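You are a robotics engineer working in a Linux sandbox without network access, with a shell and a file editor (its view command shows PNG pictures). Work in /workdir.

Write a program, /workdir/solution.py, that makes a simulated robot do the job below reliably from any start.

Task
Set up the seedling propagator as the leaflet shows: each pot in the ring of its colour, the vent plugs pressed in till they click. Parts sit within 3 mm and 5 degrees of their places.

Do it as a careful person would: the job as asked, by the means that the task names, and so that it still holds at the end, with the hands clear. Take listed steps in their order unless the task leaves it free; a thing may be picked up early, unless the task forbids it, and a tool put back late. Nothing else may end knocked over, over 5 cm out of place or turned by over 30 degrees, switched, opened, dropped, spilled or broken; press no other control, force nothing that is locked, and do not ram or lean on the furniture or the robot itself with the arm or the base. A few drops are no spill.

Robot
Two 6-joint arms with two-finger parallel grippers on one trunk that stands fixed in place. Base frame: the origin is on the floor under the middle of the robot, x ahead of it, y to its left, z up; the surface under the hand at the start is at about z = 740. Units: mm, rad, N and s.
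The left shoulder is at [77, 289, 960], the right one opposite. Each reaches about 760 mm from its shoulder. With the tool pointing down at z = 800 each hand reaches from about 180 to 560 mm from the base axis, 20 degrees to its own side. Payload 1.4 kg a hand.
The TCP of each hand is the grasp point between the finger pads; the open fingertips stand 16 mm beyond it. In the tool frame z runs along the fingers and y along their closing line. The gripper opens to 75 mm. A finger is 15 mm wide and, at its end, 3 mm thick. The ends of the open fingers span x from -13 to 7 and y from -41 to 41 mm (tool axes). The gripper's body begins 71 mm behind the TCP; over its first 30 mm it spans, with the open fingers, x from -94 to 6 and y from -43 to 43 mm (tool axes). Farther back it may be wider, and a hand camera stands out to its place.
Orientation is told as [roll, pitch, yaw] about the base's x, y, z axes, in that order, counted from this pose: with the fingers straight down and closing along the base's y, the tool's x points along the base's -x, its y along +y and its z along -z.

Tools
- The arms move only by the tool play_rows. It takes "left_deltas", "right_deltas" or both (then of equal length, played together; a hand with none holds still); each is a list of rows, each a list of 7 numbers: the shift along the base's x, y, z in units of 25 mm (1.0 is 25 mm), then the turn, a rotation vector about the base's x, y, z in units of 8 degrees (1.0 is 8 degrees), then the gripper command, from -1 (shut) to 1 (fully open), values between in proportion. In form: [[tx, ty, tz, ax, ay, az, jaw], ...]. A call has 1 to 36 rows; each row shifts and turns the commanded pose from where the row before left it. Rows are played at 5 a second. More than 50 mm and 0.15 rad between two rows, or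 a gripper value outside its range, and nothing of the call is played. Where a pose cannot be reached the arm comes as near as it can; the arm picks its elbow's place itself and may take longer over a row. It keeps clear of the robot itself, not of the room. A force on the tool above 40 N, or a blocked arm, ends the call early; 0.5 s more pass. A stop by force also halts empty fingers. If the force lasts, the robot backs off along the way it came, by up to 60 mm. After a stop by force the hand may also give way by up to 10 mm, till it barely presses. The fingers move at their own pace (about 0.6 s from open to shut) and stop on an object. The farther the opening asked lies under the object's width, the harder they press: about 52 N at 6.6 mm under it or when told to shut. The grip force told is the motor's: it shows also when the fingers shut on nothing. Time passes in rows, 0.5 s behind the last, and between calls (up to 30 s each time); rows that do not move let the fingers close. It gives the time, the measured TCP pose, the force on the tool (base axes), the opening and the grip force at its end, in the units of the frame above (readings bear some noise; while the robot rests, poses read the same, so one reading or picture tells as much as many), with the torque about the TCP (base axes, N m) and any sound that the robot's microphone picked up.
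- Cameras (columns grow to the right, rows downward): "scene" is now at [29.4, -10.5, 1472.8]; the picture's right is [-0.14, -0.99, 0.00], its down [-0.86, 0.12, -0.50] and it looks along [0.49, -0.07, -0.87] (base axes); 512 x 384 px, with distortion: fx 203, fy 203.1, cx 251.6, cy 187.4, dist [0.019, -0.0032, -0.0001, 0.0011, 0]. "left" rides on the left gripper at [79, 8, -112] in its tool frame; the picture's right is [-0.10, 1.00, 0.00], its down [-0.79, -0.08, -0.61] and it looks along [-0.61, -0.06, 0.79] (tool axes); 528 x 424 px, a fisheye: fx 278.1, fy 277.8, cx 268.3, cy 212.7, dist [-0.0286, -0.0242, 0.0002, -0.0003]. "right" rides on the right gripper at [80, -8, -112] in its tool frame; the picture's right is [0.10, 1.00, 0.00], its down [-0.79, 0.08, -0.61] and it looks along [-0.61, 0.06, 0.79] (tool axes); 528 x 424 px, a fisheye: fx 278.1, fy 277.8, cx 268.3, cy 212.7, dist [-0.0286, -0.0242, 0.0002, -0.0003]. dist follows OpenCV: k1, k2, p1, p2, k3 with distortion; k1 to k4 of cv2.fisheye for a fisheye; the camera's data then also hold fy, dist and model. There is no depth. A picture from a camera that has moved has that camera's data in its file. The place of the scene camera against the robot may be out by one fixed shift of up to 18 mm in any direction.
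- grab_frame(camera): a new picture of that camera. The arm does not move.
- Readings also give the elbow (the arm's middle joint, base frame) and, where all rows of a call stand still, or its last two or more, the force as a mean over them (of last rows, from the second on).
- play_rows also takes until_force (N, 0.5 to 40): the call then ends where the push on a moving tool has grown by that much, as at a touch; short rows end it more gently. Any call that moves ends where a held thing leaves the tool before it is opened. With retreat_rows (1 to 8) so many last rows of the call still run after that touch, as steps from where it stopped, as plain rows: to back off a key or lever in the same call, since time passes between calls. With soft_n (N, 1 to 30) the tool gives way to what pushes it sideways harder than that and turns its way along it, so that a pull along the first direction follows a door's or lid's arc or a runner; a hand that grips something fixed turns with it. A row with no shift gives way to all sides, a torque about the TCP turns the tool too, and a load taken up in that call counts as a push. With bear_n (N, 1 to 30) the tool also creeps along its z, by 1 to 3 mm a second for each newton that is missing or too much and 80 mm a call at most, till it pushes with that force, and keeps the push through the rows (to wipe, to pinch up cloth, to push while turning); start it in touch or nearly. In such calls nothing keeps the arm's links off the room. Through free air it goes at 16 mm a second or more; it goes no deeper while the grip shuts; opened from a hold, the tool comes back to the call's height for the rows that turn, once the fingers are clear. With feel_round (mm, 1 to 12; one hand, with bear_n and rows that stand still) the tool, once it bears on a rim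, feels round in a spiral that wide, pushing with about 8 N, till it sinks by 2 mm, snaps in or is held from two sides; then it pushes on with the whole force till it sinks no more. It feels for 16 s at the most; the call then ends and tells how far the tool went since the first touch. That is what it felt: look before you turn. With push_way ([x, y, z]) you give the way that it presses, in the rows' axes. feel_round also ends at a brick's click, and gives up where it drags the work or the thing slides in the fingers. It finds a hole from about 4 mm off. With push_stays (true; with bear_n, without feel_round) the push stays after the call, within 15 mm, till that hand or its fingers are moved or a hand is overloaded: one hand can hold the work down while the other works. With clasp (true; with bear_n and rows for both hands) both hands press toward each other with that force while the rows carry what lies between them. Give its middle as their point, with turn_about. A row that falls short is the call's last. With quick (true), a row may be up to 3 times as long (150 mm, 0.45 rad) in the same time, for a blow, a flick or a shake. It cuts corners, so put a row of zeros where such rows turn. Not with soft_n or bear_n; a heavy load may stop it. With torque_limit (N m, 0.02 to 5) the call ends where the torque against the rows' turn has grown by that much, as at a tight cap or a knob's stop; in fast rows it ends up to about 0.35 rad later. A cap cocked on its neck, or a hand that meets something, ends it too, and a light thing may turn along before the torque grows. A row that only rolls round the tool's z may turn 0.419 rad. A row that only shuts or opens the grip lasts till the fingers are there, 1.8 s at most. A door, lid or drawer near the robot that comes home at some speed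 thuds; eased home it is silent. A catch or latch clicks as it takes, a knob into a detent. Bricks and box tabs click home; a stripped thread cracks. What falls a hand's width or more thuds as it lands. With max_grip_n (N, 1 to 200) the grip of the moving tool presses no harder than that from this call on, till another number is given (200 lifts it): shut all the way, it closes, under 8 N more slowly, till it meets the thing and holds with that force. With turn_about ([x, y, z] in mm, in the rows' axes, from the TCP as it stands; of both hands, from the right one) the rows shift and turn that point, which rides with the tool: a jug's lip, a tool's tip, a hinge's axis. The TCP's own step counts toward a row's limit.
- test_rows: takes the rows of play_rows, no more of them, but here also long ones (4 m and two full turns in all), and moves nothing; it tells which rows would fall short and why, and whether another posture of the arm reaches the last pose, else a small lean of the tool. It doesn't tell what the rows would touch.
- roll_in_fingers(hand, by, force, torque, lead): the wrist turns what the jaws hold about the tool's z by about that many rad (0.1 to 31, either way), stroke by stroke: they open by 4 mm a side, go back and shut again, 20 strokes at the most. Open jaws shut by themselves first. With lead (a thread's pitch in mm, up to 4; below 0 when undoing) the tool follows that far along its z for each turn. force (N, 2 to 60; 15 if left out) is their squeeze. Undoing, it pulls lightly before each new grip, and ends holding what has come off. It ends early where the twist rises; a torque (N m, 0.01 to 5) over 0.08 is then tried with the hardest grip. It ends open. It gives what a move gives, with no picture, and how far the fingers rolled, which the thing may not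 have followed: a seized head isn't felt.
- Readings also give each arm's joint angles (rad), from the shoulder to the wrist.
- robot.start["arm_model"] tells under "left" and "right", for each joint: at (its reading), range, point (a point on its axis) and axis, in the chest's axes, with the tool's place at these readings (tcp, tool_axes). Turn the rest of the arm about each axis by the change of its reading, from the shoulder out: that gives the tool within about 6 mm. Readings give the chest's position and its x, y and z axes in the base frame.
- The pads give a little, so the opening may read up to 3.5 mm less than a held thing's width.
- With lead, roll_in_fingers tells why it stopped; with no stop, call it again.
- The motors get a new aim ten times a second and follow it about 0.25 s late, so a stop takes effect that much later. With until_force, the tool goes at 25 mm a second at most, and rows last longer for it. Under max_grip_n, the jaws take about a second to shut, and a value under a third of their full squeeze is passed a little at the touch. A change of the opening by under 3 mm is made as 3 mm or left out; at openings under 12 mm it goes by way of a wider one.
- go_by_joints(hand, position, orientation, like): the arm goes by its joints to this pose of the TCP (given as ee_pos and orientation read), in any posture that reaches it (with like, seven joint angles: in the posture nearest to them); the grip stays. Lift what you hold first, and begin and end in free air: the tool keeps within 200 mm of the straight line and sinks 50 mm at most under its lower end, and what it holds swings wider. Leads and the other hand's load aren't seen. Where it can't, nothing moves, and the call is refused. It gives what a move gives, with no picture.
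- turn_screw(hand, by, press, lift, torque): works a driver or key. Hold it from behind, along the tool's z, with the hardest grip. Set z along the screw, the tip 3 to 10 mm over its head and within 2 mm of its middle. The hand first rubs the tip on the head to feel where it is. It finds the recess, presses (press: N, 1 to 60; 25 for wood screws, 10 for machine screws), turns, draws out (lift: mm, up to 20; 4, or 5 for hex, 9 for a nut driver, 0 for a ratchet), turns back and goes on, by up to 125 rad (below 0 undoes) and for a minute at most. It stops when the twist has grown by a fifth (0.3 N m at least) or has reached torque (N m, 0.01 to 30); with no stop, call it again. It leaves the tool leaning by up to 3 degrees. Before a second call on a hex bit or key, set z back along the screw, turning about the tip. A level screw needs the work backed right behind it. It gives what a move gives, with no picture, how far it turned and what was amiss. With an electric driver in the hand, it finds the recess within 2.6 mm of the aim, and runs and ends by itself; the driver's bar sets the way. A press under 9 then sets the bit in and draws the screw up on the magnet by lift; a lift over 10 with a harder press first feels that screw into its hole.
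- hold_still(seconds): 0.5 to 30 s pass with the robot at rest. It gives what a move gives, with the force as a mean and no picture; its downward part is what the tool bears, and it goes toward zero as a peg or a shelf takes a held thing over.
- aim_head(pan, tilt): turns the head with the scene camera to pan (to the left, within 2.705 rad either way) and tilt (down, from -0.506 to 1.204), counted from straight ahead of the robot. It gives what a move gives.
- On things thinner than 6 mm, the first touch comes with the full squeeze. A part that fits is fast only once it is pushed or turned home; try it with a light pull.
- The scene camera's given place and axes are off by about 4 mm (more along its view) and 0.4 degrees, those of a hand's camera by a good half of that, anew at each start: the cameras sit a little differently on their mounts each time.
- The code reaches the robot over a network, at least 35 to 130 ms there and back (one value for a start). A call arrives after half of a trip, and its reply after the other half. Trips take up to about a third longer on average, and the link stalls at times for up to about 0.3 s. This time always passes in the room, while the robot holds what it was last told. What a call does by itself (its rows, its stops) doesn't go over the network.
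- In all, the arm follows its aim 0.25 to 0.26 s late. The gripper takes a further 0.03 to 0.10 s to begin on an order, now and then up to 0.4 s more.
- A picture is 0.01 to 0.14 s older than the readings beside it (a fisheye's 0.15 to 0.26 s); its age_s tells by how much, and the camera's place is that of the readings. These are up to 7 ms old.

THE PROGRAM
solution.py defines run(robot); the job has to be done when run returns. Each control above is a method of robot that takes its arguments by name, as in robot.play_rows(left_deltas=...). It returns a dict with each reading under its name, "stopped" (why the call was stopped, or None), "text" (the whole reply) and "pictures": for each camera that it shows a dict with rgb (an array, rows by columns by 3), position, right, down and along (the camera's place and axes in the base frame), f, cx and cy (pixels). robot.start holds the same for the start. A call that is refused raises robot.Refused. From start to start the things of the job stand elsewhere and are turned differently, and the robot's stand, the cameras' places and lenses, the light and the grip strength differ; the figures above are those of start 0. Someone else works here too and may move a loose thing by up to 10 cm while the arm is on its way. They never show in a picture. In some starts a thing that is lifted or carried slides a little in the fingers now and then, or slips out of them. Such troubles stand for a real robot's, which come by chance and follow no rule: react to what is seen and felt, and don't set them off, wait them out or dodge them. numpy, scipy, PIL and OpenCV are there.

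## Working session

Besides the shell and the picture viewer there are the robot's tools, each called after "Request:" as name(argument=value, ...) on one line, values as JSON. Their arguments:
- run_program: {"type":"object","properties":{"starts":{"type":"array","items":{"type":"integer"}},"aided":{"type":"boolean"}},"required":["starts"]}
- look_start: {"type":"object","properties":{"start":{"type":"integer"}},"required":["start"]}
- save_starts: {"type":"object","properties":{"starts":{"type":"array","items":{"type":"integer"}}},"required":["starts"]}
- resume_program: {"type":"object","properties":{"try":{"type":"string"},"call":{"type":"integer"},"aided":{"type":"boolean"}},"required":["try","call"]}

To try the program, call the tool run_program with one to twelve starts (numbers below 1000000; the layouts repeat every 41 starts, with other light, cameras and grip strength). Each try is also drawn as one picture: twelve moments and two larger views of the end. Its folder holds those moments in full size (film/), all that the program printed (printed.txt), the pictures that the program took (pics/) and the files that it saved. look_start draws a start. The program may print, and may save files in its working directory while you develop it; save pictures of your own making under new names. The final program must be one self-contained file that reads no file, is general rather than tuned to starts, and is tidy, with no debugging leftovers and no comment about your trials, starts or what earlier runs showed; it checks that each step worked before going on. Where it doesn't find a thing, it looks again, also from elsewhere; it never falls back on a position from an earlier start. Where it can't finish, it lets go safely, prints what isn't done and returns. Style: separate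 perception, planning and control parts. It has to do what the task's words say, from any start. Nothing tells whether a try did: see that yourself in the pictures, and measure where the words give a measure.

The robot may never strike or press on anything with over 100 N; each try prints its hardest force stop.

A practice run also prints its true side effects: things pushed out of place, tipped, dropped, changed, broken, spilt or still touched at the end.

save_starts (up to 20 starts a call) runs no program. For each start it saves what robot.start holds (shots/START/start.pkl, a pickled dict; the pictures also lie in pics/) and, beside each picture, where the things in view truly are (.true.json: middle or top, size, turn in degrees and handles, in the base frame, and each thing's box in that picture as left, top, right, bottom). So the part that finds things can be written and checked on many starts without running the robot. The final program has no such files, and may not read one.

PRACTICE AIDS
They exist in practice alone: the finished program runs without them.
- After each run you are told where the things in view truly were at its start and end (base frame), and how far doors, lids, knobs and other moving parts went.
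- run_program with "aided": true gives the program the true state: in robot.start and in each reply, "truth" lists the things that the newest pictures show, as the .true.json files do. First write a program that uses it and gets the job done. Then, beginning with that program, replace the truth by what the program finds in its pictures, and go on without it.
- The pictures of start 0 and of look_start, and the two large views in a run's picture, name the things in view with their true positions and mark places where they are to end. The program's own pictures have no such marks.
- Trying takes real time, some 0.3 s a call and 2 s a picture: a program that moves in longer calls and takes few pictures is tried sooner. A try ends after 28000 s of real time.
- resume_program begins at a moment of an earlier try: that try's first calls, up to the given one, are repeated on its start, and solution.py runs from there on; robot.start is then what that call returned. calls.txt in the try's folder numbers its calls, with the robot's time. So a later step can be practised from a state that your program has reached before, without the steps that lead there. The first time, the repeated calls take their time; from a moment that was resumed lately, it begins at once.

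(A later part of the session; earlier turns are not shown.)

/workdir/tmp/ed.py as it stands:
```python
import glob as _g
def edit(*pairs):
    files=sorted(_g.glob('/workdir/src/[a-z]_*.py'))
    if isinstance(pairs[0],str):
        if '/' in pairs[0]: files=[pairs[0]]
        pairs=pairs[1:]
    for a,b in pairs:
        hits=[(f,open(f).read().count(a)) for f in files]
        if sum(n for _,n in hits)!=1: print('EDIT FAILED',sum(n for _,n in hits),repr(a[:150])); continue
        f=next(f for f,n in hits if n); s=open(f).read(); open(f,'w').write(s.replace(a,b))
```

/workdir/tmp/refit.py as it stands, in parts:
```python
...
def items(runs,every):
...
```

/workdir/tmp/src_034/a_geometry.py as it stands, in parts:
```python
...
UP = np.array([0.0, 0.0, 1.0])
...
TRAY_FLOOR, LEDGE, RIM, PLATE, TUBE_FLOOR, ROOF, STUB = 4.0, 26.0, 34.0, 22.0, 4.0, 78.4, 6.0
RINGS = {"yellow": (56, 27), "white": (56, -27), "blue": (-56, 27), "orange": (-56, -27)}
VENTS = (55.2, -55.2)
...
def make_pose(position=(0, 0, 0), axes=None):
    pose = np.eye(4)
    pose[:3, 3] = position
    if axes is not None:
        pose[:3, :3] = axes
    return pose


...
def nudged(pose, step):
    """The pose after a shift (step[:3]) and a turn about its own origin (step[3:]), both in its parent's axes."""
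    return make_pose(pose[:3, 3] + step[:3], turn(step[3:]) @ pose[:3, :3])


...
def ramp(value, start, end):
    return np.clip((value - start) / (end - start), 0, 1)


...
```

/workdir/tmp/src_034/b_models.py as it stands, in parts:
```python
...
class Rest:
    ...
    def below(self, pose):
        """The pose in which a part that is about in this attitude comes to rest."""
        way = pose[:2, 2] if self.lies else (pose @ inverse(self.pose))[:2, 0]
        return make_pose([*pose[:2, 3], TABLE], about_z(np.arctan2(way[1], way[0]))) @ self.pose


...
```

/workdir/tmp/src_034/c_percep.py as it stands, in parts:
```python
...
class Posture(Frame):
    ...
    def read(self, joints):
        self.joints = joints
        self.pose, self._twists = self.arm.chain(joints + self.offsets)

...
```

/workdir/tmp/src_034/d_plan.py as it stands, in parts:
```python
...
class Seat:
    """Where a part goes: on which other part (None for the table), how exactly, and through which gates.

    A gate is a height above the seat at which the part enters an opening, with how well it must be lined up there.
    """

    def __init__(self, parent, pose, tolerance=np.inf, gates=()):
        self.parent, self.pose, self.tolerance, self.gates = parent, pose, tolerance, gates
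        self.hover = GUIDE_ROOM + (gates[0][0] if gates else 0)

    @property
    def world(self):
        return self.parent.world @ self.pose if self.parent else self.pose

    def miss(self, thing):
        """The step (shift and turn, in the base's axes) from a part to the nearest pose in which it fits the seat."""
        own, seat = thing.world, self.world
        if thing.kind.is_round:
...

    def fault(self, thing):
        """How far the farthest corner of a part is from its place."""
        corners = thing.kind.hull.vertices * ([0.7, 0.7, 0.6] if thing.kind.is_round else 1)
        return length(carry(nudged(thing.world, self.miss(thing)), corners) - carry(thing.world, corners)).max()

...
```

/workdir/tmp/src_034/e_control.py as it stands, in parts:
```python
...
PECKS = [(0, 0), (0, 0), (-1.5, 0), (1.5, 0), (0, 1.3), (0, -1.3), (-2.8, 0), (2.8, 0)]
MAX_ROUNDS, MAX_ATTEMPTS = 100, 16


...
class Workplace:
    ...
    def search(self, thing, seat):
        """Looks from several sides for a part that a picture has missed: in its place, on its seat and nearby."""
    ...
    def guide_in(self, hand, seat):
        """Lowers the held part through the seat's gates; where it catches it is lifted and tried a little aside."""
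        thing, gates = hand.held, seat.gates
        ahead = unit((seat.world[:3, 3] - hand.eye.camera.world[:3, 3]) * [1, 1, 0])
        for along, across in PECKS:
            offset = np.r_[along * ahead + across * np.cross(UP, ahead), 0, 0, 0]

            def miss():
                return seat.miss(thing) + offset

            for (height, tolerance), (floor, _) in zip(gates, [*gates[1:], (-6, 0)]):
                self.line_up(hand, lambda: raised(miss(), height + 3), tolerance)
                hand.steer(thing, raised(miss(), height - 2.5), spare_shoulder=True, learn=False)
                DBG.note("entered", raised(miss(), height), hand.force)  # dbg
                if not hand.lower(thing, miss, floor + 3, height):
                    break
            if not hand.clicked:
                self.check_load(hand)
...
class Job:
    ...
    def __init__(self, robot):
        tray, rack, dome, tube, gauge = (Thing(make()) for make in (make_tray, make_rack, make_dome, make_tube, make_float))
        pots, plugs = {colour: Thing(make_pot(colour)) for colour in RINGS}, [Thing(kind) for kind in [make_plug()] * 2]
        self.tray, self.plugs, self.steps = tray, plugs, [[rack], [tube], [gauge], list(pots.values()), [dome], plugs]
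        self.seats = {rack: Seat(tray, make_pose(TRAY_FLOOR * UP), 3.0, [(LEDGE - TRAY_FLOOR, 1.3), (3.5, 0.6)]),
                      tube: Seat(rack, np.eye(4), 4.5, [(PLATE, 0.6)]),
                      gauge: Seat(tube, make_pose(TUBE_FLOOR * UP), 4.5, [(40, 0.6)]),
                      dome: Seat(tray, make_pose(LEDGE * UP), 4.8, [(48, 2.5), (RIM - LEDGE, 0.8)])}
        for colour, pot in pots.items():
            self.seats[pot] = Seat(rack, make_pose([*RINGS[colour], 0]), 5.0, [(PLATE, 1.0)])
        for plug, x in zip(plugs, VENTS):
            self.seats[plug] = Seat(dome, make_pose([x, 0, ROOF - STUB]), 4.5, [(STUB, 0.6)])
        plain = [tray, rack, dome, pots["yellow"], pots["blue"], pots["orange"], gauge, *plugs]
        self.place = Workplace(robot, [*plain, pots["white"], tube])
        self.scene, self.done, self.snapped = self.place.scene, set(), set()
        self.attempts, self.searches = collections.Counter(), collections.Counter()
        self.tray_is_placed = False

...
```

```bash
cd /workdir && cat > tmp/e.py <<'EOF'
exec(open('tmp/ed.py').read())
edit(
('''    A gate is a height above the seat at which the part enters an opening, with how well it must be lined up there.
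    """

    def __init__(self, parent, pose, tolerance=np.inf, gates=()):
        self.parent, self.pose, self.tolerance, self.gates = parent, pose, tolerance, gates
''','''    A gate is a height above the seat at which the part enters an opening, with how well it must be lined up there.
    A part with play in its seat can make up for how the other part sits on its own seat, the one below.
    """

    def __init__(self, parent, pose, tolerance=np.inf, gates=(), below=None):
        self.parent, self.pose, self.tolerance, self.gates, self.below = parent, pose, tolerance, gates, below
'''),
('''    def fault(self, thing):
        """How far the farthest''','''    def slack(self):
        """The level shift to where the seat would be if the parts below it sat just on their own seats."""
        if not self.below:
            return np.zeros(3)
        ideal = nudged(self.parent.world, self.below.miss(self.parent)) @ self.pose
        return (ideal - self.world)[:3, 3] * [1, 1, 0] + self.below.slack()

    def fault(self, thing):
        """How far the farthest'''),
('''            offset = np.r_[along * ahead + across * np.cross(UP, ahead), 0, 0, 0]

            def miss():
                return seat.miss(thing) + offset
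''','''            offset = along * ahead + across * np.cross(UP, ahead)

            def miss():
                step = seat.miss(thing)
                inside = ramp(gates[-1][0] + step[2], 4, 11)
                return step + np.r_[offset + inside * (np.clip(seat.slack(), -2, 2) - CREEP * ahead), 0, 0, 0]
'''),
('''MAX_ROUNDS, MAX_ATTEMPTS = 100, 16
''','''# How far the soft arm creeps away from the camera as it sets a part down.
CREEP = 0.6
MAX_ROUNDS, MAX_ATTEMPTS = 100, 16
'''),
('''        self.seats = {rack: Seat(tray, make_pose(TRAY_FLOOR * UP), 3.0, [(LEDGE - TRAY_FLOOR, 1.3), (3.5, 0.6)]),
                      tube: Seat(rack, np.eye(4), 4.5, [(PLATE, 0.6)]),
                      gauge: Seat(tube, make_pose(TUBE_FLOOR * UP), 4.5, [(40, 0.6)]),
                      dome: Seat(tray, make_pose(LEDGE * UP), 4.8, [(48, 2.5), (RIM - LEDGE, 0.8)])}
        for colour, pot in pots.items():
            self.seats[pot] = Seat(rack, make_pose([*RINGS[colour], 0]), 5.0, [(PLATE, 1.0)])
        for plug, x in zip(plugs, VENTS):
            self.seats[plug] = Seat(dome, make_pose([x, 0, ROOF - STUB]), 4.5, [(STUB, 0.6)])
''','''        self.seats = seats = {}
        seats[rack] = Seat(tray, make_pose(TRAY_FLOOR * UP), 3.0, [(LEDGE - TRAY_FLOOR, 1.3), (3.5, 0.6)])
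        seats[tube] = Seat(rack, np.eye(4), 4.5, [(PLATE, 0.6)], seats[rack])
        seats[gauge] = Seat(tube, make_pose(TUBE_FLOOR * UP), 4.5, [(40, 0.6)], seats[tube])
        for colour, pot in pots.items():
            seats[pot] = Seat(rack, make_pose([*RINGS[colour], 0]), 5.0, [(PLATE, 1.0)], seats[rack])
        seats[dome] = Seat(tray, make_pose(LEDGE * UP), 4.8, [(48, 2.5), (RIM - LEDGE, 0.8)])
        for plug, x in zip(plugs, VENTS):
            seats[plug] = Seat(dome, make_pose([x, 0, ROOF - STUB]), 4.5, [(STUB, 0.6)])
'''))
EOF
python tmp/e.py; python tmp/sum.py 034_start93 034_start96 034_start86 034_start83 034_start69 034_start95 034_start99 034_start84
```

```text
034_start93 
    60 rack r7/15(0.1) .... d6.04 ... d5.78 .... d4.88 .... d5.39 ... d5.19 .. d4.77 .... d4.92 .... d5.46 [the rack does not go in] r2.72 
   296 rack r7/0(1.2) .. d1.0 r1.21 ok 
   342 tube l22/0(2.2) . d0.28 r0.51 ok 
   400 float l12/10(0.0) .... d0.98 r0.76 ok 
   464 white pot r42/10(0.2) . d0.86 r0.91 ok 
   517 orange pot r42/15(0.3) . d2.51 r2.69 ok 
   564 yellow pot r42/-5(1.1) . d0.54 r1.09 ok 
   612 blue pot r42/0(0.8) RF88/0.80/t1 . d1.27 r1.68 ok S:rack 
   680 dome l13/10(0.1) ... d0.94 r1.24 ok 
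   744 plug r28/-10(2.2) . d0.97 P9 r0.66 ok 
   811 plug l28/-10(1.4) . d1.52 P9 r0.93 ok S:dome END 897.0
034_start96 
    56 tray r10/15(15.3)> r1.64 
   124 rack r7/35(3.4) ..... d3.77 .... d3.05 .... d8.2 . d3.46 .... d3.91 ... d11.3 ... d2.75 r2.11 ok 
   338 tube r22/15(0.3) ... d0.68 r0.65 ok 
   396 float r12/10(0.0) .. d1.96 r2.28 ok 
   455 yellow pot r42/20(0.3) . d1.05 r1.74 ok 
   504 white pot r42/10(0.2) . d1.91 r2.06 ok 
   547 orange pot r42/10(0.2) . d2.42 r2.94 ok 
   596 blue pot r42/15(0.3) .... d1.18 r2.43 ok S:rack 
   663 dome l47/15(4.2)> r1.8 
   716 dome r13/25(0.7) ... d1.19 r1.52 ok 
   782 plug r28/15(0.1) . d1.28 P12 r0.82 ok 
   826 plug r28/30(1.5) .... d1.76 P9 r1.39 ok S:dome END 911.6
034_start86 
    59 rack r7/15(0.1) ..... d5.55 . d6.22 . d1.59 r1.08 ok 
   177 tube r22/-15(5.3) . d1.63 r3.54 ok 
   223 float r12/15(0.4) .... d0.5 r0.57 ok 
   290 yellow pot r42/10(0.2) . d2.25 r2.81 ok 
   337 white pot r42/10(0.2) .. d2.63 r2.29 ok 
   389 blue pot r42/10(0.2) . d1.75 r1.65 ok 
   434 orange pot r42/10(0.3) . d1.59 r2.03 ok S:rack 
   499 dome l47/15(0.3) T:'stopped in row 5 (left hand): the held thing left the tool; the commanded po [the left arm was stopped (the held thing left the tool)] S:dome 
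   542 dome l47/15(0.5) ... d2.21 r1.86 ok 
   616 plug r28/10(0.0) .. d0.89 P9 r1.06 ok 
   683 plug l28/10(0.0) .. d1.29 P9 r0.42 ok S:dome END 755.9
034_start83 
    59 rack r7/20(0.5) .. d1.78 r1.2 ok 
   140 tube r22/10(0.2) . RF45/0.76/t13 d18.2 .. RF43/0.79/t14 d18.4 .. RF43/0.84/t14 d18.0 .... d4.63 r2.65 ok 
   282 float r12/10(0.0) .... d1.18 r0.87 ok 
   362 blue pot r42/15(0.1) . d1.43 r1.63 ok 
   412 orange pot r42/40(4.7) . d2.73 r4.73 ok 
   463 yellow pot r42/35(3.7) . d2.76 r2.88 ok 
   515 white pot r42/10(0.2) . d2.65 r2.46 ok S:rack 
   569 dome l47/40(10.4)> r2.48 
   615 dome r47/40(5.0) .. d2.18 r1.88 ok 
   701 plug r28/15(0.1) ... d1.33 P9 r0.6 ok 
   768 plug r28/15(0.1) .. d1.57 P9 r0.55 ok S:dome END 842.4
034_start69 
    59 rack r7/15(0.2) ... d4.37 ... d1.35 r2.06 ok 
   169 tube r22/-25(5.7)> r1.4 
   211 tube r22/10(0.3) .. d0.47 r0.68 ok 
   265 float r12/-50(5.7)> r0.54 
   308 float r12/15(0.3) ... d40.4 .... d41.2 .. d1.03 r1.06 ok 
   418 yellow pot r42/10(0.2) . d1.17 r1.82 ok 
   463 blue pot r42/-10(3.7) . d0.85 r1.64 ok 
   514 white pot r42/10(0.3) .. d2.58 r1.57 ok 
   576 orange pot r42/0(0.6) . d1.74 r1.17 ok S:rack 
   638 dome r13/30(1.5) [the dome does not show in the hand] r3.07 
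   703 dome r47/20(0.4) .... d1.25 r1.48 ok 
   766 plug r28/10(0.0) . d1.14 P12 r0.85 ok 
   810 plug r28/10(0.1) ... d1.4 P9 r0.66 ok S:dome END 869.6
034_start95 S:white 
   168 rack r7/35(2.9) .... d0.93 r1.5 ok 
   232 tube r22/30(1.8) . d22.9 . d0.67 r1.33 ok 
   294 float r12/10(0.0) .... d2.22 r1.78 ok 
   368 orange pot r42/10(0.2) . d0.67 r1.34 ok 
   415 yellow pot r42/10(0.2) . d1.4 r1.26 ok 
   463 blue pot r42/10(0.2) . d1.85 r2.45 ok 
   507 white pot r42/50(8.1)> AGAIN [the white pot is not where it was] S:white 
   533 white pot r42/50(9.4)> AGAIN [the white pot is not where it was] S:white 
   556 white pot r42/50(10.5)> AGAIN [the white pot is not where it was] S:white 
   582 white pot r42/55(10.7)> RF97/0.72/t5 r4.4 
   617 white pot r42/15(0.3) .. d2.02 r1.78 ok S:rack 
   680 dome r47/60(11.5)> AGAIN r6.13 
   728 dome r47/10(0.1) .. d1.34 r1.66 ok 
   787 plug r28/30(1.5) AGAIN [the plug is not where it was] S:plug reloc 
   818 plug r28/20(0.4) . d1.31 P12 r2.03 ok 
   880 plug l28/40(5.7) .. d2.26 P9 r0.56 ok S:dome END 980.4
034_start99 
    56 rack r7/35(2.6) ... d1.84 r2.36 ok 
   155 tube l22/35(3.3) . d2.41 r2.96 ok 
   206 float l12/35(2.8) ... d33.8 ... d1.62 r1.76 ok 
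   316 white pot l42/40(6.4) [the white pot cannot be put down as it is held] r7.2 
   355 white pot l42/40(5.9) . d3.87 r3.83 ok 
   409 orange pot r42/35(3.7) . d2.6 r4.3 ok 
   487 yellow pot r42/10(4.2)> r1.56 
   524 yellow pot l42/25(1.0) . d1.67 r1.44 ok 
   588 blue pot r42/25(1.1) .. d2.56 r1.97 ok S:rack 
   672 dome l13/40(4.7) ..... d1.84 r1.01 ok 
   751 plug l28/35(2.8) .... d2.26 P9 r3.14 ok 
   821 plug r28/35(2.7) .... d1.83 P6 r2.21 ok S:dome END 925.1
034_start84 
    58 rack r7/25(0.8) ... d1.16 r0.8 ok 
   144 tube r22/10(0.3) .. d22.7 . d1.51 r1.38 ok 
   222 float r12/10(0.0) . d1.37 r0.89 ok 
   272 orange pot r42/10(0.2) [the fingers missed the orange pot] S:orange 
   302 yellow pot r42/20(0.3) .... d1.79 r2.08 ok 
   357 orange pot r42/10(0.3) . d2.21 r2.78 ok 
   401 white pot r42/15(0.3) .... d1.16 r1.18 ok 
   460 blue pot r42/10(0.2) . d0.83 r1.22 ok S:rack 
   514 dome r13/35(2.9) .. d0.6 r1.36 ok 
   574 plug r28/10(0.0) . d7.05 .. d2.17 P9 r1.43 ok 
   648 plug r28/20(0.5) ... d1.2 P12 r1.19 ok S:dome END 722.7
```

```bash
cd /workdir && sed -n 1,125p runs/034_start93/dbg.txt | grep -v "lower" | cut -c1-170
```

```text
  60.4    sightings 0.91/[351. -57.]t0 0.82/[344. -70.]t0 0.65/[358. -77.]t0
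  60.4    sightings 0.99/[ 526. -301.]t0
  60.4    sightings 0.97/[413. 206.]t0
  60.4    sightings 0.79/[ 230. -154.]t0
  60.4    sightings 0.81/[ 238. -248.]t0
  60.4    sightings 0.94/[499.  -8.]t0
  60.4    sightings 0.88/[273. 115.]t0
  60.4    sightings 0.85/[220.  75.]t0 0.84/[227. 301.]t0
  60.4    sightings 0.84/[227. 301.]t0
  60.4    sightings 0.79/[ 323. -305.]t0 0.34/[287. 427.]t0 0.34/[ 661. -251.]t0
  60.4    sightings 0.79/[229. 229.]t0 0.32/[692. -77.]t0 0.39/[674. -53.]t0 0.41/[ 706. -214.]t0
  60.4 survey tray[358. -49.] rack[ 522. -300.] dome[413. 205.] yellow pot[ 231. -154.] blue pot[ 238. -247.] orange pot[498.  -8.] float[273. 116.] plug[220.  75.] plug[
  60.4 MOVE rack right w 7 tilt 15 cost 0.13 from [ 522. -300.  740.] to [358. -49. 744.] skew 0 cpu 31
  93.3   #11 m13 rack 436/1.00 e[3.5 1.  0. ]y0.8t0.0/0 tray 0/0.00 e[ 1.7  1.1 -0. ]y0.0t0.0/0
  95.8   #12 m1 rack 558/1.00 e[3.4 1.2 0. ]y0.8t0.0/0 tray 0/0.00 e[ 1.7  1.1 -0. ]y0.0t0.0/0
  97.8   #13 m1 rack 615/1.00 e[3.4 1.3 0. ]y0.8t0.0/0 tray 0/0.00 e[ 1.7  1.1 -0. ]y0.0t0.0/0
 102.9 grasp miss [-0.3 -0.  -0.9][-0.  -0.3  0. ]
 104.1 closed 7.3 7
 104.1   #14 m5 rack 606/1.00 e[2.5 0.4 0.5]y-0.3t0.0/0 tray 0/0.00 e[ 1.7  1.1 -0. ]y0.0t0.0/0
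 105.8   #15 m1 rack 607/1.00 e[3.  0.5 1.3]y-0.2t0.0/0 tray 0/0.00 e[ 1.7  1.1 -0. ]y0.0t0.0/0
 112.5   #16 m1 rack 608/1.00 e[1.5 0.2 0.5]y-0.0t0.5/0 tray 137/0.89 e[ 1.9  1.1 -0. ]y0.0t0.0/0
 115.9   #17 m1 rack 609/0.99 e[ 1.9  1.8 -0.3]y0.2t0.4/0 tray 21/0.82 e[ 1.8  1.4 -0. ]y-0.1t0.0/0
 119.1   #18 m2 rack 610/1.00 e[1.8 1.9 0.9]y-0.1t0.3/1 tray 14/0.81 e[ 1.9  1.4 -0. ]y-0.0t0.0/0
 119.1 align [ 1.   0.5 -0.9][0.1 0.3 0. ]
 120.9 entered [-0.9 -1.1  0.9][-0.6  1.   0.1] [ 0.2  0.5 -1.4]
 129.3   #19 m8 rack 610/1.00 e[0.6 1.3 1.1]y0.1t0.6/1 tray 223/0.56 e[ 2.5  2.  -0. ]y0.1t0.0/0
 129.3 align [ 1.7  0.7 -0.6][-0.2  0.6  0. ]
 132.3   #20 m2 rack 610/1.00 e[ 1.1  1.  -0.1]y0.2t0.0/0 tray 227/0.59 e[ 2.5  2.1 -0. ]y0.1t0.0/0
 132.3 align [ 0.4 -0.9  0.6][-0.   0.  -0.1]
 134.0   #21 m1 rack 610/1.00 e[1.5 1.6 0.3]y0.1t0.1/0 tray 222/0.59 e[ 2.5  2.1 -0. ]y0.0t0.0/0
 134.0 align [ 0.  -0.6  0.2][ 0.  -0.  -0.1]
 135.6 entered [-1.8 -2.  -0.1][-0.5  0.7 -0. ] [1.6 1.  2.4]
 138.1   #22 m3 rack 610/1.00 e[ 2.1  2.  -0.6]y0.2t0.8/1 tray 234/0.67 e[ 2.4  2.  -0. ]y-0.1t0.0/0
 138.1 down [-2.9 -2.2 -3.5][-0.5  0.6 -0.2] fault 6.04 [-2.  -1.1  2.6]
 141.0   #23 m2 rack 610/1.00 e[ 0.8  1.3 -0.1]y-0.1t0.3/0 tray 199/0.70 e[ 2.6  2.2 -0. ]y-0.1t0.0/0
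 141.0 align [ 0.9  1.  -0.4][ 0.3 -0.2  0. ]
 146.2   #24 m4 rack 610/1.00 e[1.  1.4 0.4]y-0.1t0.1/0 tray 259/0.42 e[ 2.6  2.2 -0. ]y-0.1t0.0/0
 146.2 align [0.7 0.9 1.1][ 0.1 -0.   0.1]
 147.9   #25 m1 rack 610/1.00 e[1.8 1.6 0.3]y-0.1t0.1/0 tray 222/0.58 e[ 2.7  2.2 -0. ]y-0.1t0.0/0
 147.9 align [-0.1 -0.4  0.2][-0.1 -0.   0. ]
 149.7 entered [-0.8 -2.6 -0. ][-0.5  0.6 -0.2] [1.  0.9 3. ]
 152.2   #26 m3 rack 610/1.00 e[ 2.2  2.1 -0.6]y-0.1t0.7/1 tray 225/0.59 e[ 2.6  2.1 -0. ]y-0.2t0.0/0
 152.2 down [-2.8 -2.2 -3.4][-0.4  0.5 -0.1] fault 5.78 [-0.7 -0.4  3.6]
 156.2   #27 m3 rack 610/1.00 e[1.3 1.5 0.1]y0.7t0.8/1 tray 238/0.57 e[ 2.7  2.2 -0. ]y-0.2t0.0/0
 156.2 align [ 1.1  1.9 -0.6][ 0.4 -0.7  0.2]
 157.8   #28 m1 rack 610/1.00 e[0.7 1.5 0.6]y-0.2t0.3/0 tray 256/0.48 e[ 2.6  2.4 -0. ]y-0.1t0.0/0
 157.8 align [-0.5  1.  -0.1][ 0.2 -0.2  0. ]
 160.7   #29 m2 rack 610/1.00 e[0.7 1.  0.1]y-0.2t0.2/0 tray 260/0.54 e[ 2.6  2.4 -0. ]y-0.1t0.0/0
 160.7 align [-0.6  0.6  0.4][ 0.1 -0.2  0.1]
 166.0   #30 m4 rack 610/1.00 e[ 1.   1.4 -0.3]y-0.2t0.0/0 tray 198/0.74 e[ 2.6  2.4 -0. ]y-0.1t0.0/0
 166.0 align [-0.9 -1.  -0.2][ 0.  -0.   0.1]
 175.0 entered [-1.5 -1.1  0.2][-0.5  0.4  0.1] [2.4 0.9 0.5]
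 177.4   #31 m9 rack 610/1.00 e[ 1.9  1.7 -0.4]y-0.0t0.7/1 tray 277/0.61 e[ 2.5  2.2 -0. ]y-0.1t0.0/0
 177.4 down [ 0.6 -2.8 -2.7][-0.7  0.1 -0.1] fault 4.88 [-1.9 -3.1  0.8]
 183.9   #32 m5 rack 610/1.00 e[0.5 1.1 0.7]y-0.1t0.2/0 tray 222/0.55 e[ 2.7  2.5 -0. ]y-0.1t0.0/0
 183.9 align [ 1.7  0.4 -1.2][ 0.2 -0.  -0. ]
 186.7   #33 m2 rack 610/1.00 e[ 1.3  1.2 -0.4]y-0.1t0.4/0 tray 195/0.72 e[ 2.6  2.5 -0. ]y-0.1t0.0/0
 186.7 align [-0.3 -0.9 -0.1][-0.1  0.4 -0. ]
 191.9   #34 m4 rack 610/1.00 e[ 2.   1.6 -0.4]y0.0t0.5/0 tray 214/0.63 e[ 2.6  2.4 -0. ]y-0.1t0.0/0
 191.9 align [-1.1 -0.4  0.9][-0.2  0.4 -0.1]
 193.5   #35 m1 rack 610/1.00 e[ 1.9  2.1 -0.9]y-0.1t0.2/0 tray 218/0.64 e[ 2.6  2.2 -0. ]y-0.2t0.0/0
 193.5 align [0.1 0.1 1.4][-0.   0.2 -0. ]
 195.2 entered [-0.9  0.3  1.2][-0.3  0.5 -0.1] [-0.1  0.8 -0.5]
 197.6   #36 m3 rack 610/1.00 e[ 2.2  1.5 -0.8]y-0.1t0.7/0 tray 224/0.59 e[ 2.4  2.1 -0. ]y-0.2t0.0/0
 197.6 down [-3.  -1.5 -3.2][-0.4  0.5 -0.1] fault 5.39 [1.8 0.9 3.3]
 206.4   #37 m7 rack 610/1.00 e[ 2.1  2.  -1.2]y0.5t0.2/1 tray 220/0.71 e[ 2.5  2.2 -0. ]y-0.2t0.0/0
 206.4 align [-0.5  1.5  0.7][ 0.2 -0.1  0.3]
 210.5   #38 m3 rack 610/1.00 e[1.1 1.2 0.8]y0.8t0.3/0 tray 223/0.61 e[ 2.7  2.5 -0. ]y-0.2t0.0/0
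 210.5 align [ 0.8  1.7 -1.3][ 0.3 -0.2  0. ]
 212.1   #39 m1 rack 610/1.00 e[1.2 1.3 0. ]y-0.2t0.1/0 tray 198/0.69 e[ 2.6  2.6 -0. ]y-0.2t0.0/0
 212.1 align [-0.5 -0.4 -0.5][-0.1  0.1  0.1]
 214.0 entered [-0.6 -0.1 -0. ][-0.3  0.5 -0.2] [1.4 1.1 0.9]
 216.6   #40 m3 rack 611/1.00 e[ 2.2  1.9 -0.9]y-0.0t1.2/1 tray 268/0.61 e[ 2.5  1.6 -0. ]y-0.2t0.0/0
 216.6 down [-0.8 -2.8 -2.1][-1.1  0.5 -0.2] fault 5.19 [ 2.  -0.2  2.5]
 225.5   #41 m7 rack 611/1.00 e[ 1.8  1.4 -0.5]y0.7t0.5/1 tray 230/0.63 e[ 2.4  1.5 -0. ]y-0.3t0.0/0
 225.5 align [0.6 0.9 1. ][ 0.4 -0.2  0. ]
 228.3   #42 m2 rack 611/1.00 e[ 2.6  1.2 -0.6]y0.8t0.3/1 tray 196/0.79 e[ 2.4  1.4 -0. ]y-0.3t0.0/0
 228.3 align [-0.2  0.   0.1][ 0.3 -0.  -0.1]
 229.9 entered [-1.7 -3.3  1.4][-0.9  0.5  0. ] [1.9 0.5 0.2]
 232.4   #43 m3 rack 611/1.00 e[ 2.1  1.9 -0.4]y-0.1t0.7/1 tray 276/0.62 e[ 2.4  1.6 -0. ]y-0.3t0.0/0
 232.4 down [-0.8 -2.6 -2.6][-0.7  0.2 -0.2] fault 4.77 [-1.5 -1.9  1. ]
 241.3   #44 m7 rack 611/1.00 e[ 2.3  1.7 -1.1]y0.7t0.6/1 tray 238/0.65 e[ 2.3  1.4 -0. ]y-0.4t0.0/0
 241.3 align [-1.7  0.1  0.6][ 0.5 -0.4 -0.1]
 246.6   #45 m4 rack 610/1.00 e[ 2.2  2.  -0.5]y0.6t0.2/0 tray 259/0.56 e[ 2.1  1.5 -0. ]y-0.4t0.0/0
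 246.6 align [-1.   0.6 -0. ][-0.   0.2  0. ]
 248.2   #46 m1 rack 609/1.00 e[ 2.9  2.  -1.4]y0.5t0.1/0 tray 264/0.54 e[ 1.9  1.6 -0. ]y-0.4t0.0/0
 248.2 align [-0.9  0.7 -0.1][-0.   0.1  0.1]
 251.2   #47 m2 rack 609/1.00 e[ 3.   1.2 -1.1]y0.5t0.1/0 tray 269/0.57 e[ 2.6  1.5 -0. ]y0.6t0.0/0
 251.2 align [-0.2  0.5  0.6][0.1 0.1 0. ]
 252.8 entered [-1.1 -1.1  0.1][-0.3  0.6 -0.1] [ 1.5 -0.2 -0.7]
 254.0   #48 m2 rack 609/1.00 e[ 2.5  1.3 -0.4]y0.6t0.4/0 tray 264/0.60 e[ 2.5  1.5 -0. ]y0.5t0.0/0
 254.0 down [ 1.8 -0.8 -3.6][-0.3  0.4 -0.1] fault 4.92 [1.4 0.1 3.1]
 258.4   #49 m3 rack 609/1.00 e[ 1.3  0.1 -0. ]y0.7t0.4/0 tray 190/0.72 e[ 2.9  1.8 -0. ]y0.5t0.0/0
 258.4 align [ 3.3 -0.5 -2.5][-0.2  0.3 -0.2]
 262.5   #50 m3 rack 609/1.00 e[1.2 0.9 0.9]y0.5t0.2/0 tray 195/0.64 e[ 2.2  2.  -0. ]y0.5t0.0/0
 262.5 align [ 0.8  0.  -1.4][ 0.2 -0.1  0. ]
 266.5   #51 m3 rack 609/1.00 e[ 0.8  1.5 -0. ]y0.5t0.1/0 tray 194/0.78 e[ 2.3  1.9 -0. ]y0.5t0.0/0
 266.5 align [ 0.3 -0.8  0.5][-0.1  0.1 -0. ]
 269.6   #52 m2 rack 609/1.00 e[1.1 1.3 0.2]y0.6t0.1/0 tray 194/0.70 e[ 2.4  1.8 -0. ]y0.5t0.0/0
 269.6 align [-0.  -0.7  0.3][-0.1  0.1 -0.1]
 271.2 entered [ 0.2 -0.5  0. ][-0.2  0.3 -0.1] [-0.2  0.7  1.7]
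 273.6   #53 m3 rack 609/1.00 e[ 1.4  1.6 -0.3]y0.5t0.4/0 tray 212/0.57 e[ 1.6  2.7 -0. ]y0.5t0.0/0
 273.6 down [-3.  -1.  -3.7][-0.3  0.3 -0. ] fault 5.46 [-1.5  0.   4. ]
 273.6 MISHAP the rack does not go in
 284.4   #54 m3 rack 609/0.99 e[1.9 0.5 0.5]y-0.2t0.5/0 tray 0/0.00 e[ 1.6  2.7 -0. ]y0.5t0.0/0
```

```bash
cd /workdir && cat tmp/pts.py; cat tmp/asheld.py | head -40
```

```text
# usage: pts.py run name half n n n : standalone fit of a thing in logged shots, shows used points (green good, red bad)
import sys; args=sys.argv[1:]; __name__='x'
exec(open('/workdir/tmp/show.py').read())
S=load('runs/'+args[0]); name=args[1]; half=float(args[2]); ims=[]
for n in map(int,args[3:]):
    s=S[n]; things=[Thing(KINDS[k],pose=T) for k,T,*_ in s['things']]; own=max([(c,i) for i,(k,T,c,*_) in enumerate(s['things']) if k.startswith(name)])[1]; own=things[own]
    class Sh: view=view_of(s); camera=s['cam']
    hand=Thing(hand_kind(round(s['opening'])),pose=s['tool'])
    g=Thing(own.kind,pose=own.pose); k=try_pose(Sh,g,g.spread(1,1,1,1),[t for t in things if t is not own]+[hand,Thing(make_deck())])
    px=Sh.view.pixels(carry(inverse(s['cam'])@g.world,k.points)); ok=(k.weights>0.3)&(length(px-k.found)<1.2)
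    c=Sh.view.pixels(carry(inverse(s['cam']),g.middle)); print(n,k.count,round(k.match,2),round(k.seen,2),round(k.in_view,2),'fill',round(k.fill,2),'dist',length(s['cam'][:3,3]-g.middle).round())
    ims.append(dots(Sh.view.rgb,[(px[ok],(0,255,0)),(px[~ok],(0,0,255)),(k.found[~ok],(255,255,0))],220/half,(c[0]-half,c[1]-half,c[0]+half,c[1]+half)))
mont(ims,4)
if os.environ.get('PROF'):
    i=np.flatnonzero(~ok)[::6]
    for j in i:
        line=px[j]+np.arange(-6,4.1,1)[:,None]*k.normals[j]
        print(px[j].round(),COLOURS[k.colours[j]],'w',k.weights[j].round(2),'off',((k.found[j]-px[j])@k.normals[j]).round(1)); print('  col',Sh.view.lookup(line,np.full(len(line),k.colours[j]),np.zeros(len(line),bool))); r=Sh.view.sample(Sh.view.rgb,line[None])[0]; print(r.T.round())
__name__='x'
exec(open('/workdir/tmp/show.py').read())
import types
def scene_of(S,n):
    s=S[n]; things=[Thing(KINDS[name],pose=T) for name,T,*_ in s['things']]
    sc=Scene(things); sc.lost.clear(); eyes=[]
    for side in('left','right'):
        eyes.append(Eye(Arm(side),inverse(s['tool'])@s['cam'],sc.belief))
    pl=Planner(sc,eyes,[]); first=S[min(k for k in S if 'things' in S[k])]
    pl.ground=Ground([Thing(KINDS[name],pose=T) for name,T,*_ in first['things']],[])
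    return sc,pl,eyes,{t.kind.name:t for t in things}
if 'asheld' in sys.argv[0]:
    S=load('runs/023_start12'); sc,pl,eyes,T=scene_of(S,86)
    pot=T['yellow pot']; seat=Seat(T['rack'],make_pose([*RINGS['yellow'],0]))
    hold=Holds(pot.kind,[(pot.kind.grips[0],inverse(pot.world)@S[86]['tool'])])
    R=pl.reaches[eyes[1]]; tools,costs=R.strains(hold,seat.world,True); rel=pl.relief(pot)
    print(costs); print(rel.headroom(tools[0],hand_points(52)).T)
    print({n:t.world[:3,3] for n,t in T.items()})
```

```bash
cd /workdir && cat > tmp/drift.py <<'EOF'
# lateral drift between line-up, entry and bottom, in the arm's radial frame
import sys,glob,re,collections,numpy as np
np.set_printoptions(precision=2,suppress=True,linewidth=200)
D=collections.defaultdict(list); V=lambda l:np.array(re.search(r'\[(.*?)\]',l)[1].split(),float)
for d in [x for a in sys.argv[1:] for x in sorted(glob.glob(f'/workdir/runs/{a}*'))]:
    for blk in open(d+'/dbg.txt').read().split(' MOVE ')[1:]:
        m=re.match(r'(.*?) (left|right).* to \[(.*?)\]',blk); to=np.array(m[3].split(),float)
        r=to[:2]-[60,300 if m[2]=='left' else -300]; rad=np.linalg.norm(r); r/=rad; A=np.array([r,[-r[1],r[0]]])*[[1],[1 if m[2]=='left' else -1]]
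        name=m[1].split()[-1]; al=en=None; n=0
        for l in blk.splitlines():
            if ' align ' in l: al=V(l)
            if ' entered ' in l: en=V(l); a0=al
            if ' down ' in l and en is not None:
                dn=V(l); n+=1
                if n<=2: D[name].append([*(-A@a0[:2]),*(-A@en[:2]),*(-A@dn[:2]),-dn[2]>2,rad])
for k,v in D.items():
    v=np.array(v); print(k,len(v),'align/entered/down (radial, tangential)\n  mean',v.mean(0),'\n  std ',v.std(0))
    for lo,hi in((0,400),(400,500),(500,900)):
        s=v[(v[:,-1]>lo)&(v[:,-1]<=hi)]
        if len(s): print('   r',lo,len(s),s.mean(0)[:-1])
    s=v[v[:,6]>0]
    if len(s): print('   stuck',s.mean(0)[:-1])
EOF
python tmp/drift.py 028 029 032 034
```

```text
rack 44 align/entered/down (radial, tangential)
  mean [ -0.12  -0.03   0.85  -0.01   1.33   0.     0.39 437.34] 
  std  [ 0.52  0.43  1.2   0.81  1.64  0.65  0.49 70.15]
   r 0 14 [-0.02 -0.13  1.31 -0.    1.28 -0.04  0.5 ]
   r 400 21 [-0.1   0.04  0.82 -0.12  1.57  0.07  0.38]
   r 500 9 [-0.32 -0.03  0.21  0.22  0.87 -0.09  0.22]
   stuck [-0.25 -0.13  1.98 -0.18  2.79 -0.11  1.  ]
tube 40 align/entered/down (radial, tangential)
  mean [  0.07   0.17   0.26   0.02   1.73   0.22   0.2  455.01] 
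  std  [ 0.78  0.46  1.22  0.71  4.43  1.17  0.4  66.53]
   r 0 8 [ 0.11  0.09  0.56 -0.25  1.59  0.6   0.38]
   r 400 22 [-0.11  0.16  0.43 -0.05  2.09  0.3   0.23]
   r 500 10 [ 0.45  0.25 -0.34  0.38  1.04 -0.27  0.  ]
   stuck [-0.11  0.09  1.17  0.13 -0.17 -0.46  1.  ]
float 34 align/entered/down (radial, tangential)
  mean [  0.17   0.18   0.29  -0.15   0.77   0.09   0.09 452.77] 
  std  [ 0.9   0.52  2.25  0.7   1.91  0.41  0.28 72.19]
   r 0 7 [ 0.19  0.16 -0.13 -0.46  0.12  0.11  0.  ]
   r 400 19 [ 0.21 -0.01  0.71 -0.1   0.93  0.1   0.11]
   r 500 8 [ 0.06  0.66 -0.35  0.01  0.97  0.03  0.12]
   stuck [-0.39  0.33  6.15 -0.28  6.16  0.26  1.  ]
pot 128 align/entered/down (radial, tangential)
  mean [  0.03   0.05  -0.05   0.08   0.98  -0.17   0.02 447.17] 
  std  [ 0.56  0.59  1.15  0.7   1.16  0.73  0.15 79.53]
   r 0 44 [-0.05 -0.05  0.18  0.13  0.94 -0.14  0.  ]
   r 400 45 [ 0.03  0.11 -0.17 -0.01  0.93 -0.25  0.  ]
   r 500 39 [ 0.13  0.07 -0.18  0.12  1.09 -0.1   0.08]
   stuck [-0.28 -0.34  0.76 -0.05  3.66 -0.54  1.  ]
dome 31 align/entered/down (radial, tangential)
  mean [ -0.05  -0.15   0.15  -0.18   0.54  -0.04   0.   498.23] 
  std  [ 0.47  0.58  0.93  0.61  0.76  0.46  0.   61.08]
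   r 0 2 [-0.45  0.04  0.05  0.45  1.14  0.14  0.  ]
   r 400 11 [-0.14 -0.28  0.31 -0.24  0.02  0.06  0.  ]
   r 500 18 [ 0.06 -0.1   0.06 -0.22  0.79 -0.12  0.  ]
plug 72 align/entered/down (radial, tangential)
  mean [ -0.03   0.08   0.53  -0.11   0.41   0.07   0.14 458.04] 
  std  [ 0.4   0.44  0.88  0.63  1.18  0.38  0.35 74.85]
   r 0 18 [-0.09  0.    0.55 -0.3   0.06  0.17  0.06]
   r 400 30 [ 0.01  0.15  0.45 -0.1   0.15  0.22  0.23]
   r 500 24 [-0.05  0.06  0.61  0.03  1.   -0.2   0.08]
   stuck [-0.03  0.14  0.94 -0.08  1.19  0.13  1.  ]
```

```bash
cd /workdir && export OMP_NUM_THREADS=1 OPENBLAS_NUM_THREADS=1 && cat tmp/show.py | head -60; python tmp/pts.py 034_start93 tray 230 21 24 28 30
```

```text
# usage: show.py rundir scale cols n[:name[:half]] ...   overlays of fitted models on the n-th shot (name prefixed by ! = no dots)
exec(open('/workdir/tmp/dev.py').read())
KINDS={k.name:k for k in [make_tray(),make_rack(),make_dome(),*map(make_pot,RINGS),make_float(),make_plug(),make_tube()]}
def load(d):
    L=pickle.load(open(d+'/log.pkl','rb')); files=[f for f in sorted(glob.glob(d+'/pics/*.png'),key=lambda f:int(os.path.basename(f).split('_')[0])) if 'scene' not in f and not os.path.basename(f).startswith('000')]
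    S={e[2]:dict(side=e[1],joints=e[3],opening=e[4],pic=e[5],truth=e[6],t=e[7]) for e in L if e[0]=='shot'}
    for n,f in zip(sorted(S),files): S[n]['file']=f
    for e in L:
        if e[0]=='fit': S[e[2]].update(cam=e[3],tool=e[4],things=e[5])
    return S
def view_of(s):
    p=dict(s['pic']); p['rgb']=cv2.imread(s['file'])[...,::-1]; return View(p,s.get('cam',cam_of(p)))
if __name__=='__main__':
    d=sys.argv[1]; S=load(d if '/' in d else 'runs/'+d); sc=float(sys.argv[2]); ims=[]
    for a in sys.argv[4:]:
        a=a.split(':'); s=S[int(a[0])]; v=view_of(s); uv=[]; box=None; plain=len(a)>1 and a[1].startswith('!')
        for name,T,c,m,f,_ in s.get('things',[]):
            P=KINDS[name].edges(carry(inverse(T),s['cam'][:3,3]),0.02)[0]; px=v.pixels(carry(inverse(s['cam'])@T,P))
            if c and not plain: uv.append((px,(0,0,255) if m>0.42 else (255,0,255)))
            if len(a)>1 and name.startswith(a[1].strip('!')) and c:
                ctr=v.pixels(carry(inverse(s['cam'])@T,KINDS[name].hull.centre)); h=float(a[2]) if len(a)>2 else 150
                if box is None or c>cbest: box=(ctr[0]-h,ctr[1]-h*0.8,ctr[0]+h,ctr[1]+h*0.8); cbest=c
        k=sc*150/(float(a[2]) if len(a)>2 else 150) if box else sc
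        im=dots(v.rgb,uv,k,box); cv2.putText(im,a[0],(4,16),0,0.55,(0,255,255),2); ims.append(im)
    mont(ims,int(sys.argv[3]))
21 223 0.69 0.41 0.67 fill 1.0 dist 145.0
24 241 0.47 0.44 0.7 fill 1.0 dist 145.0
28 220 0.56 0.4 0.66 fill 1.0 dist 146.0
30 199 0.73 0.37 0.62 fill 1.0 dist 145.0
```

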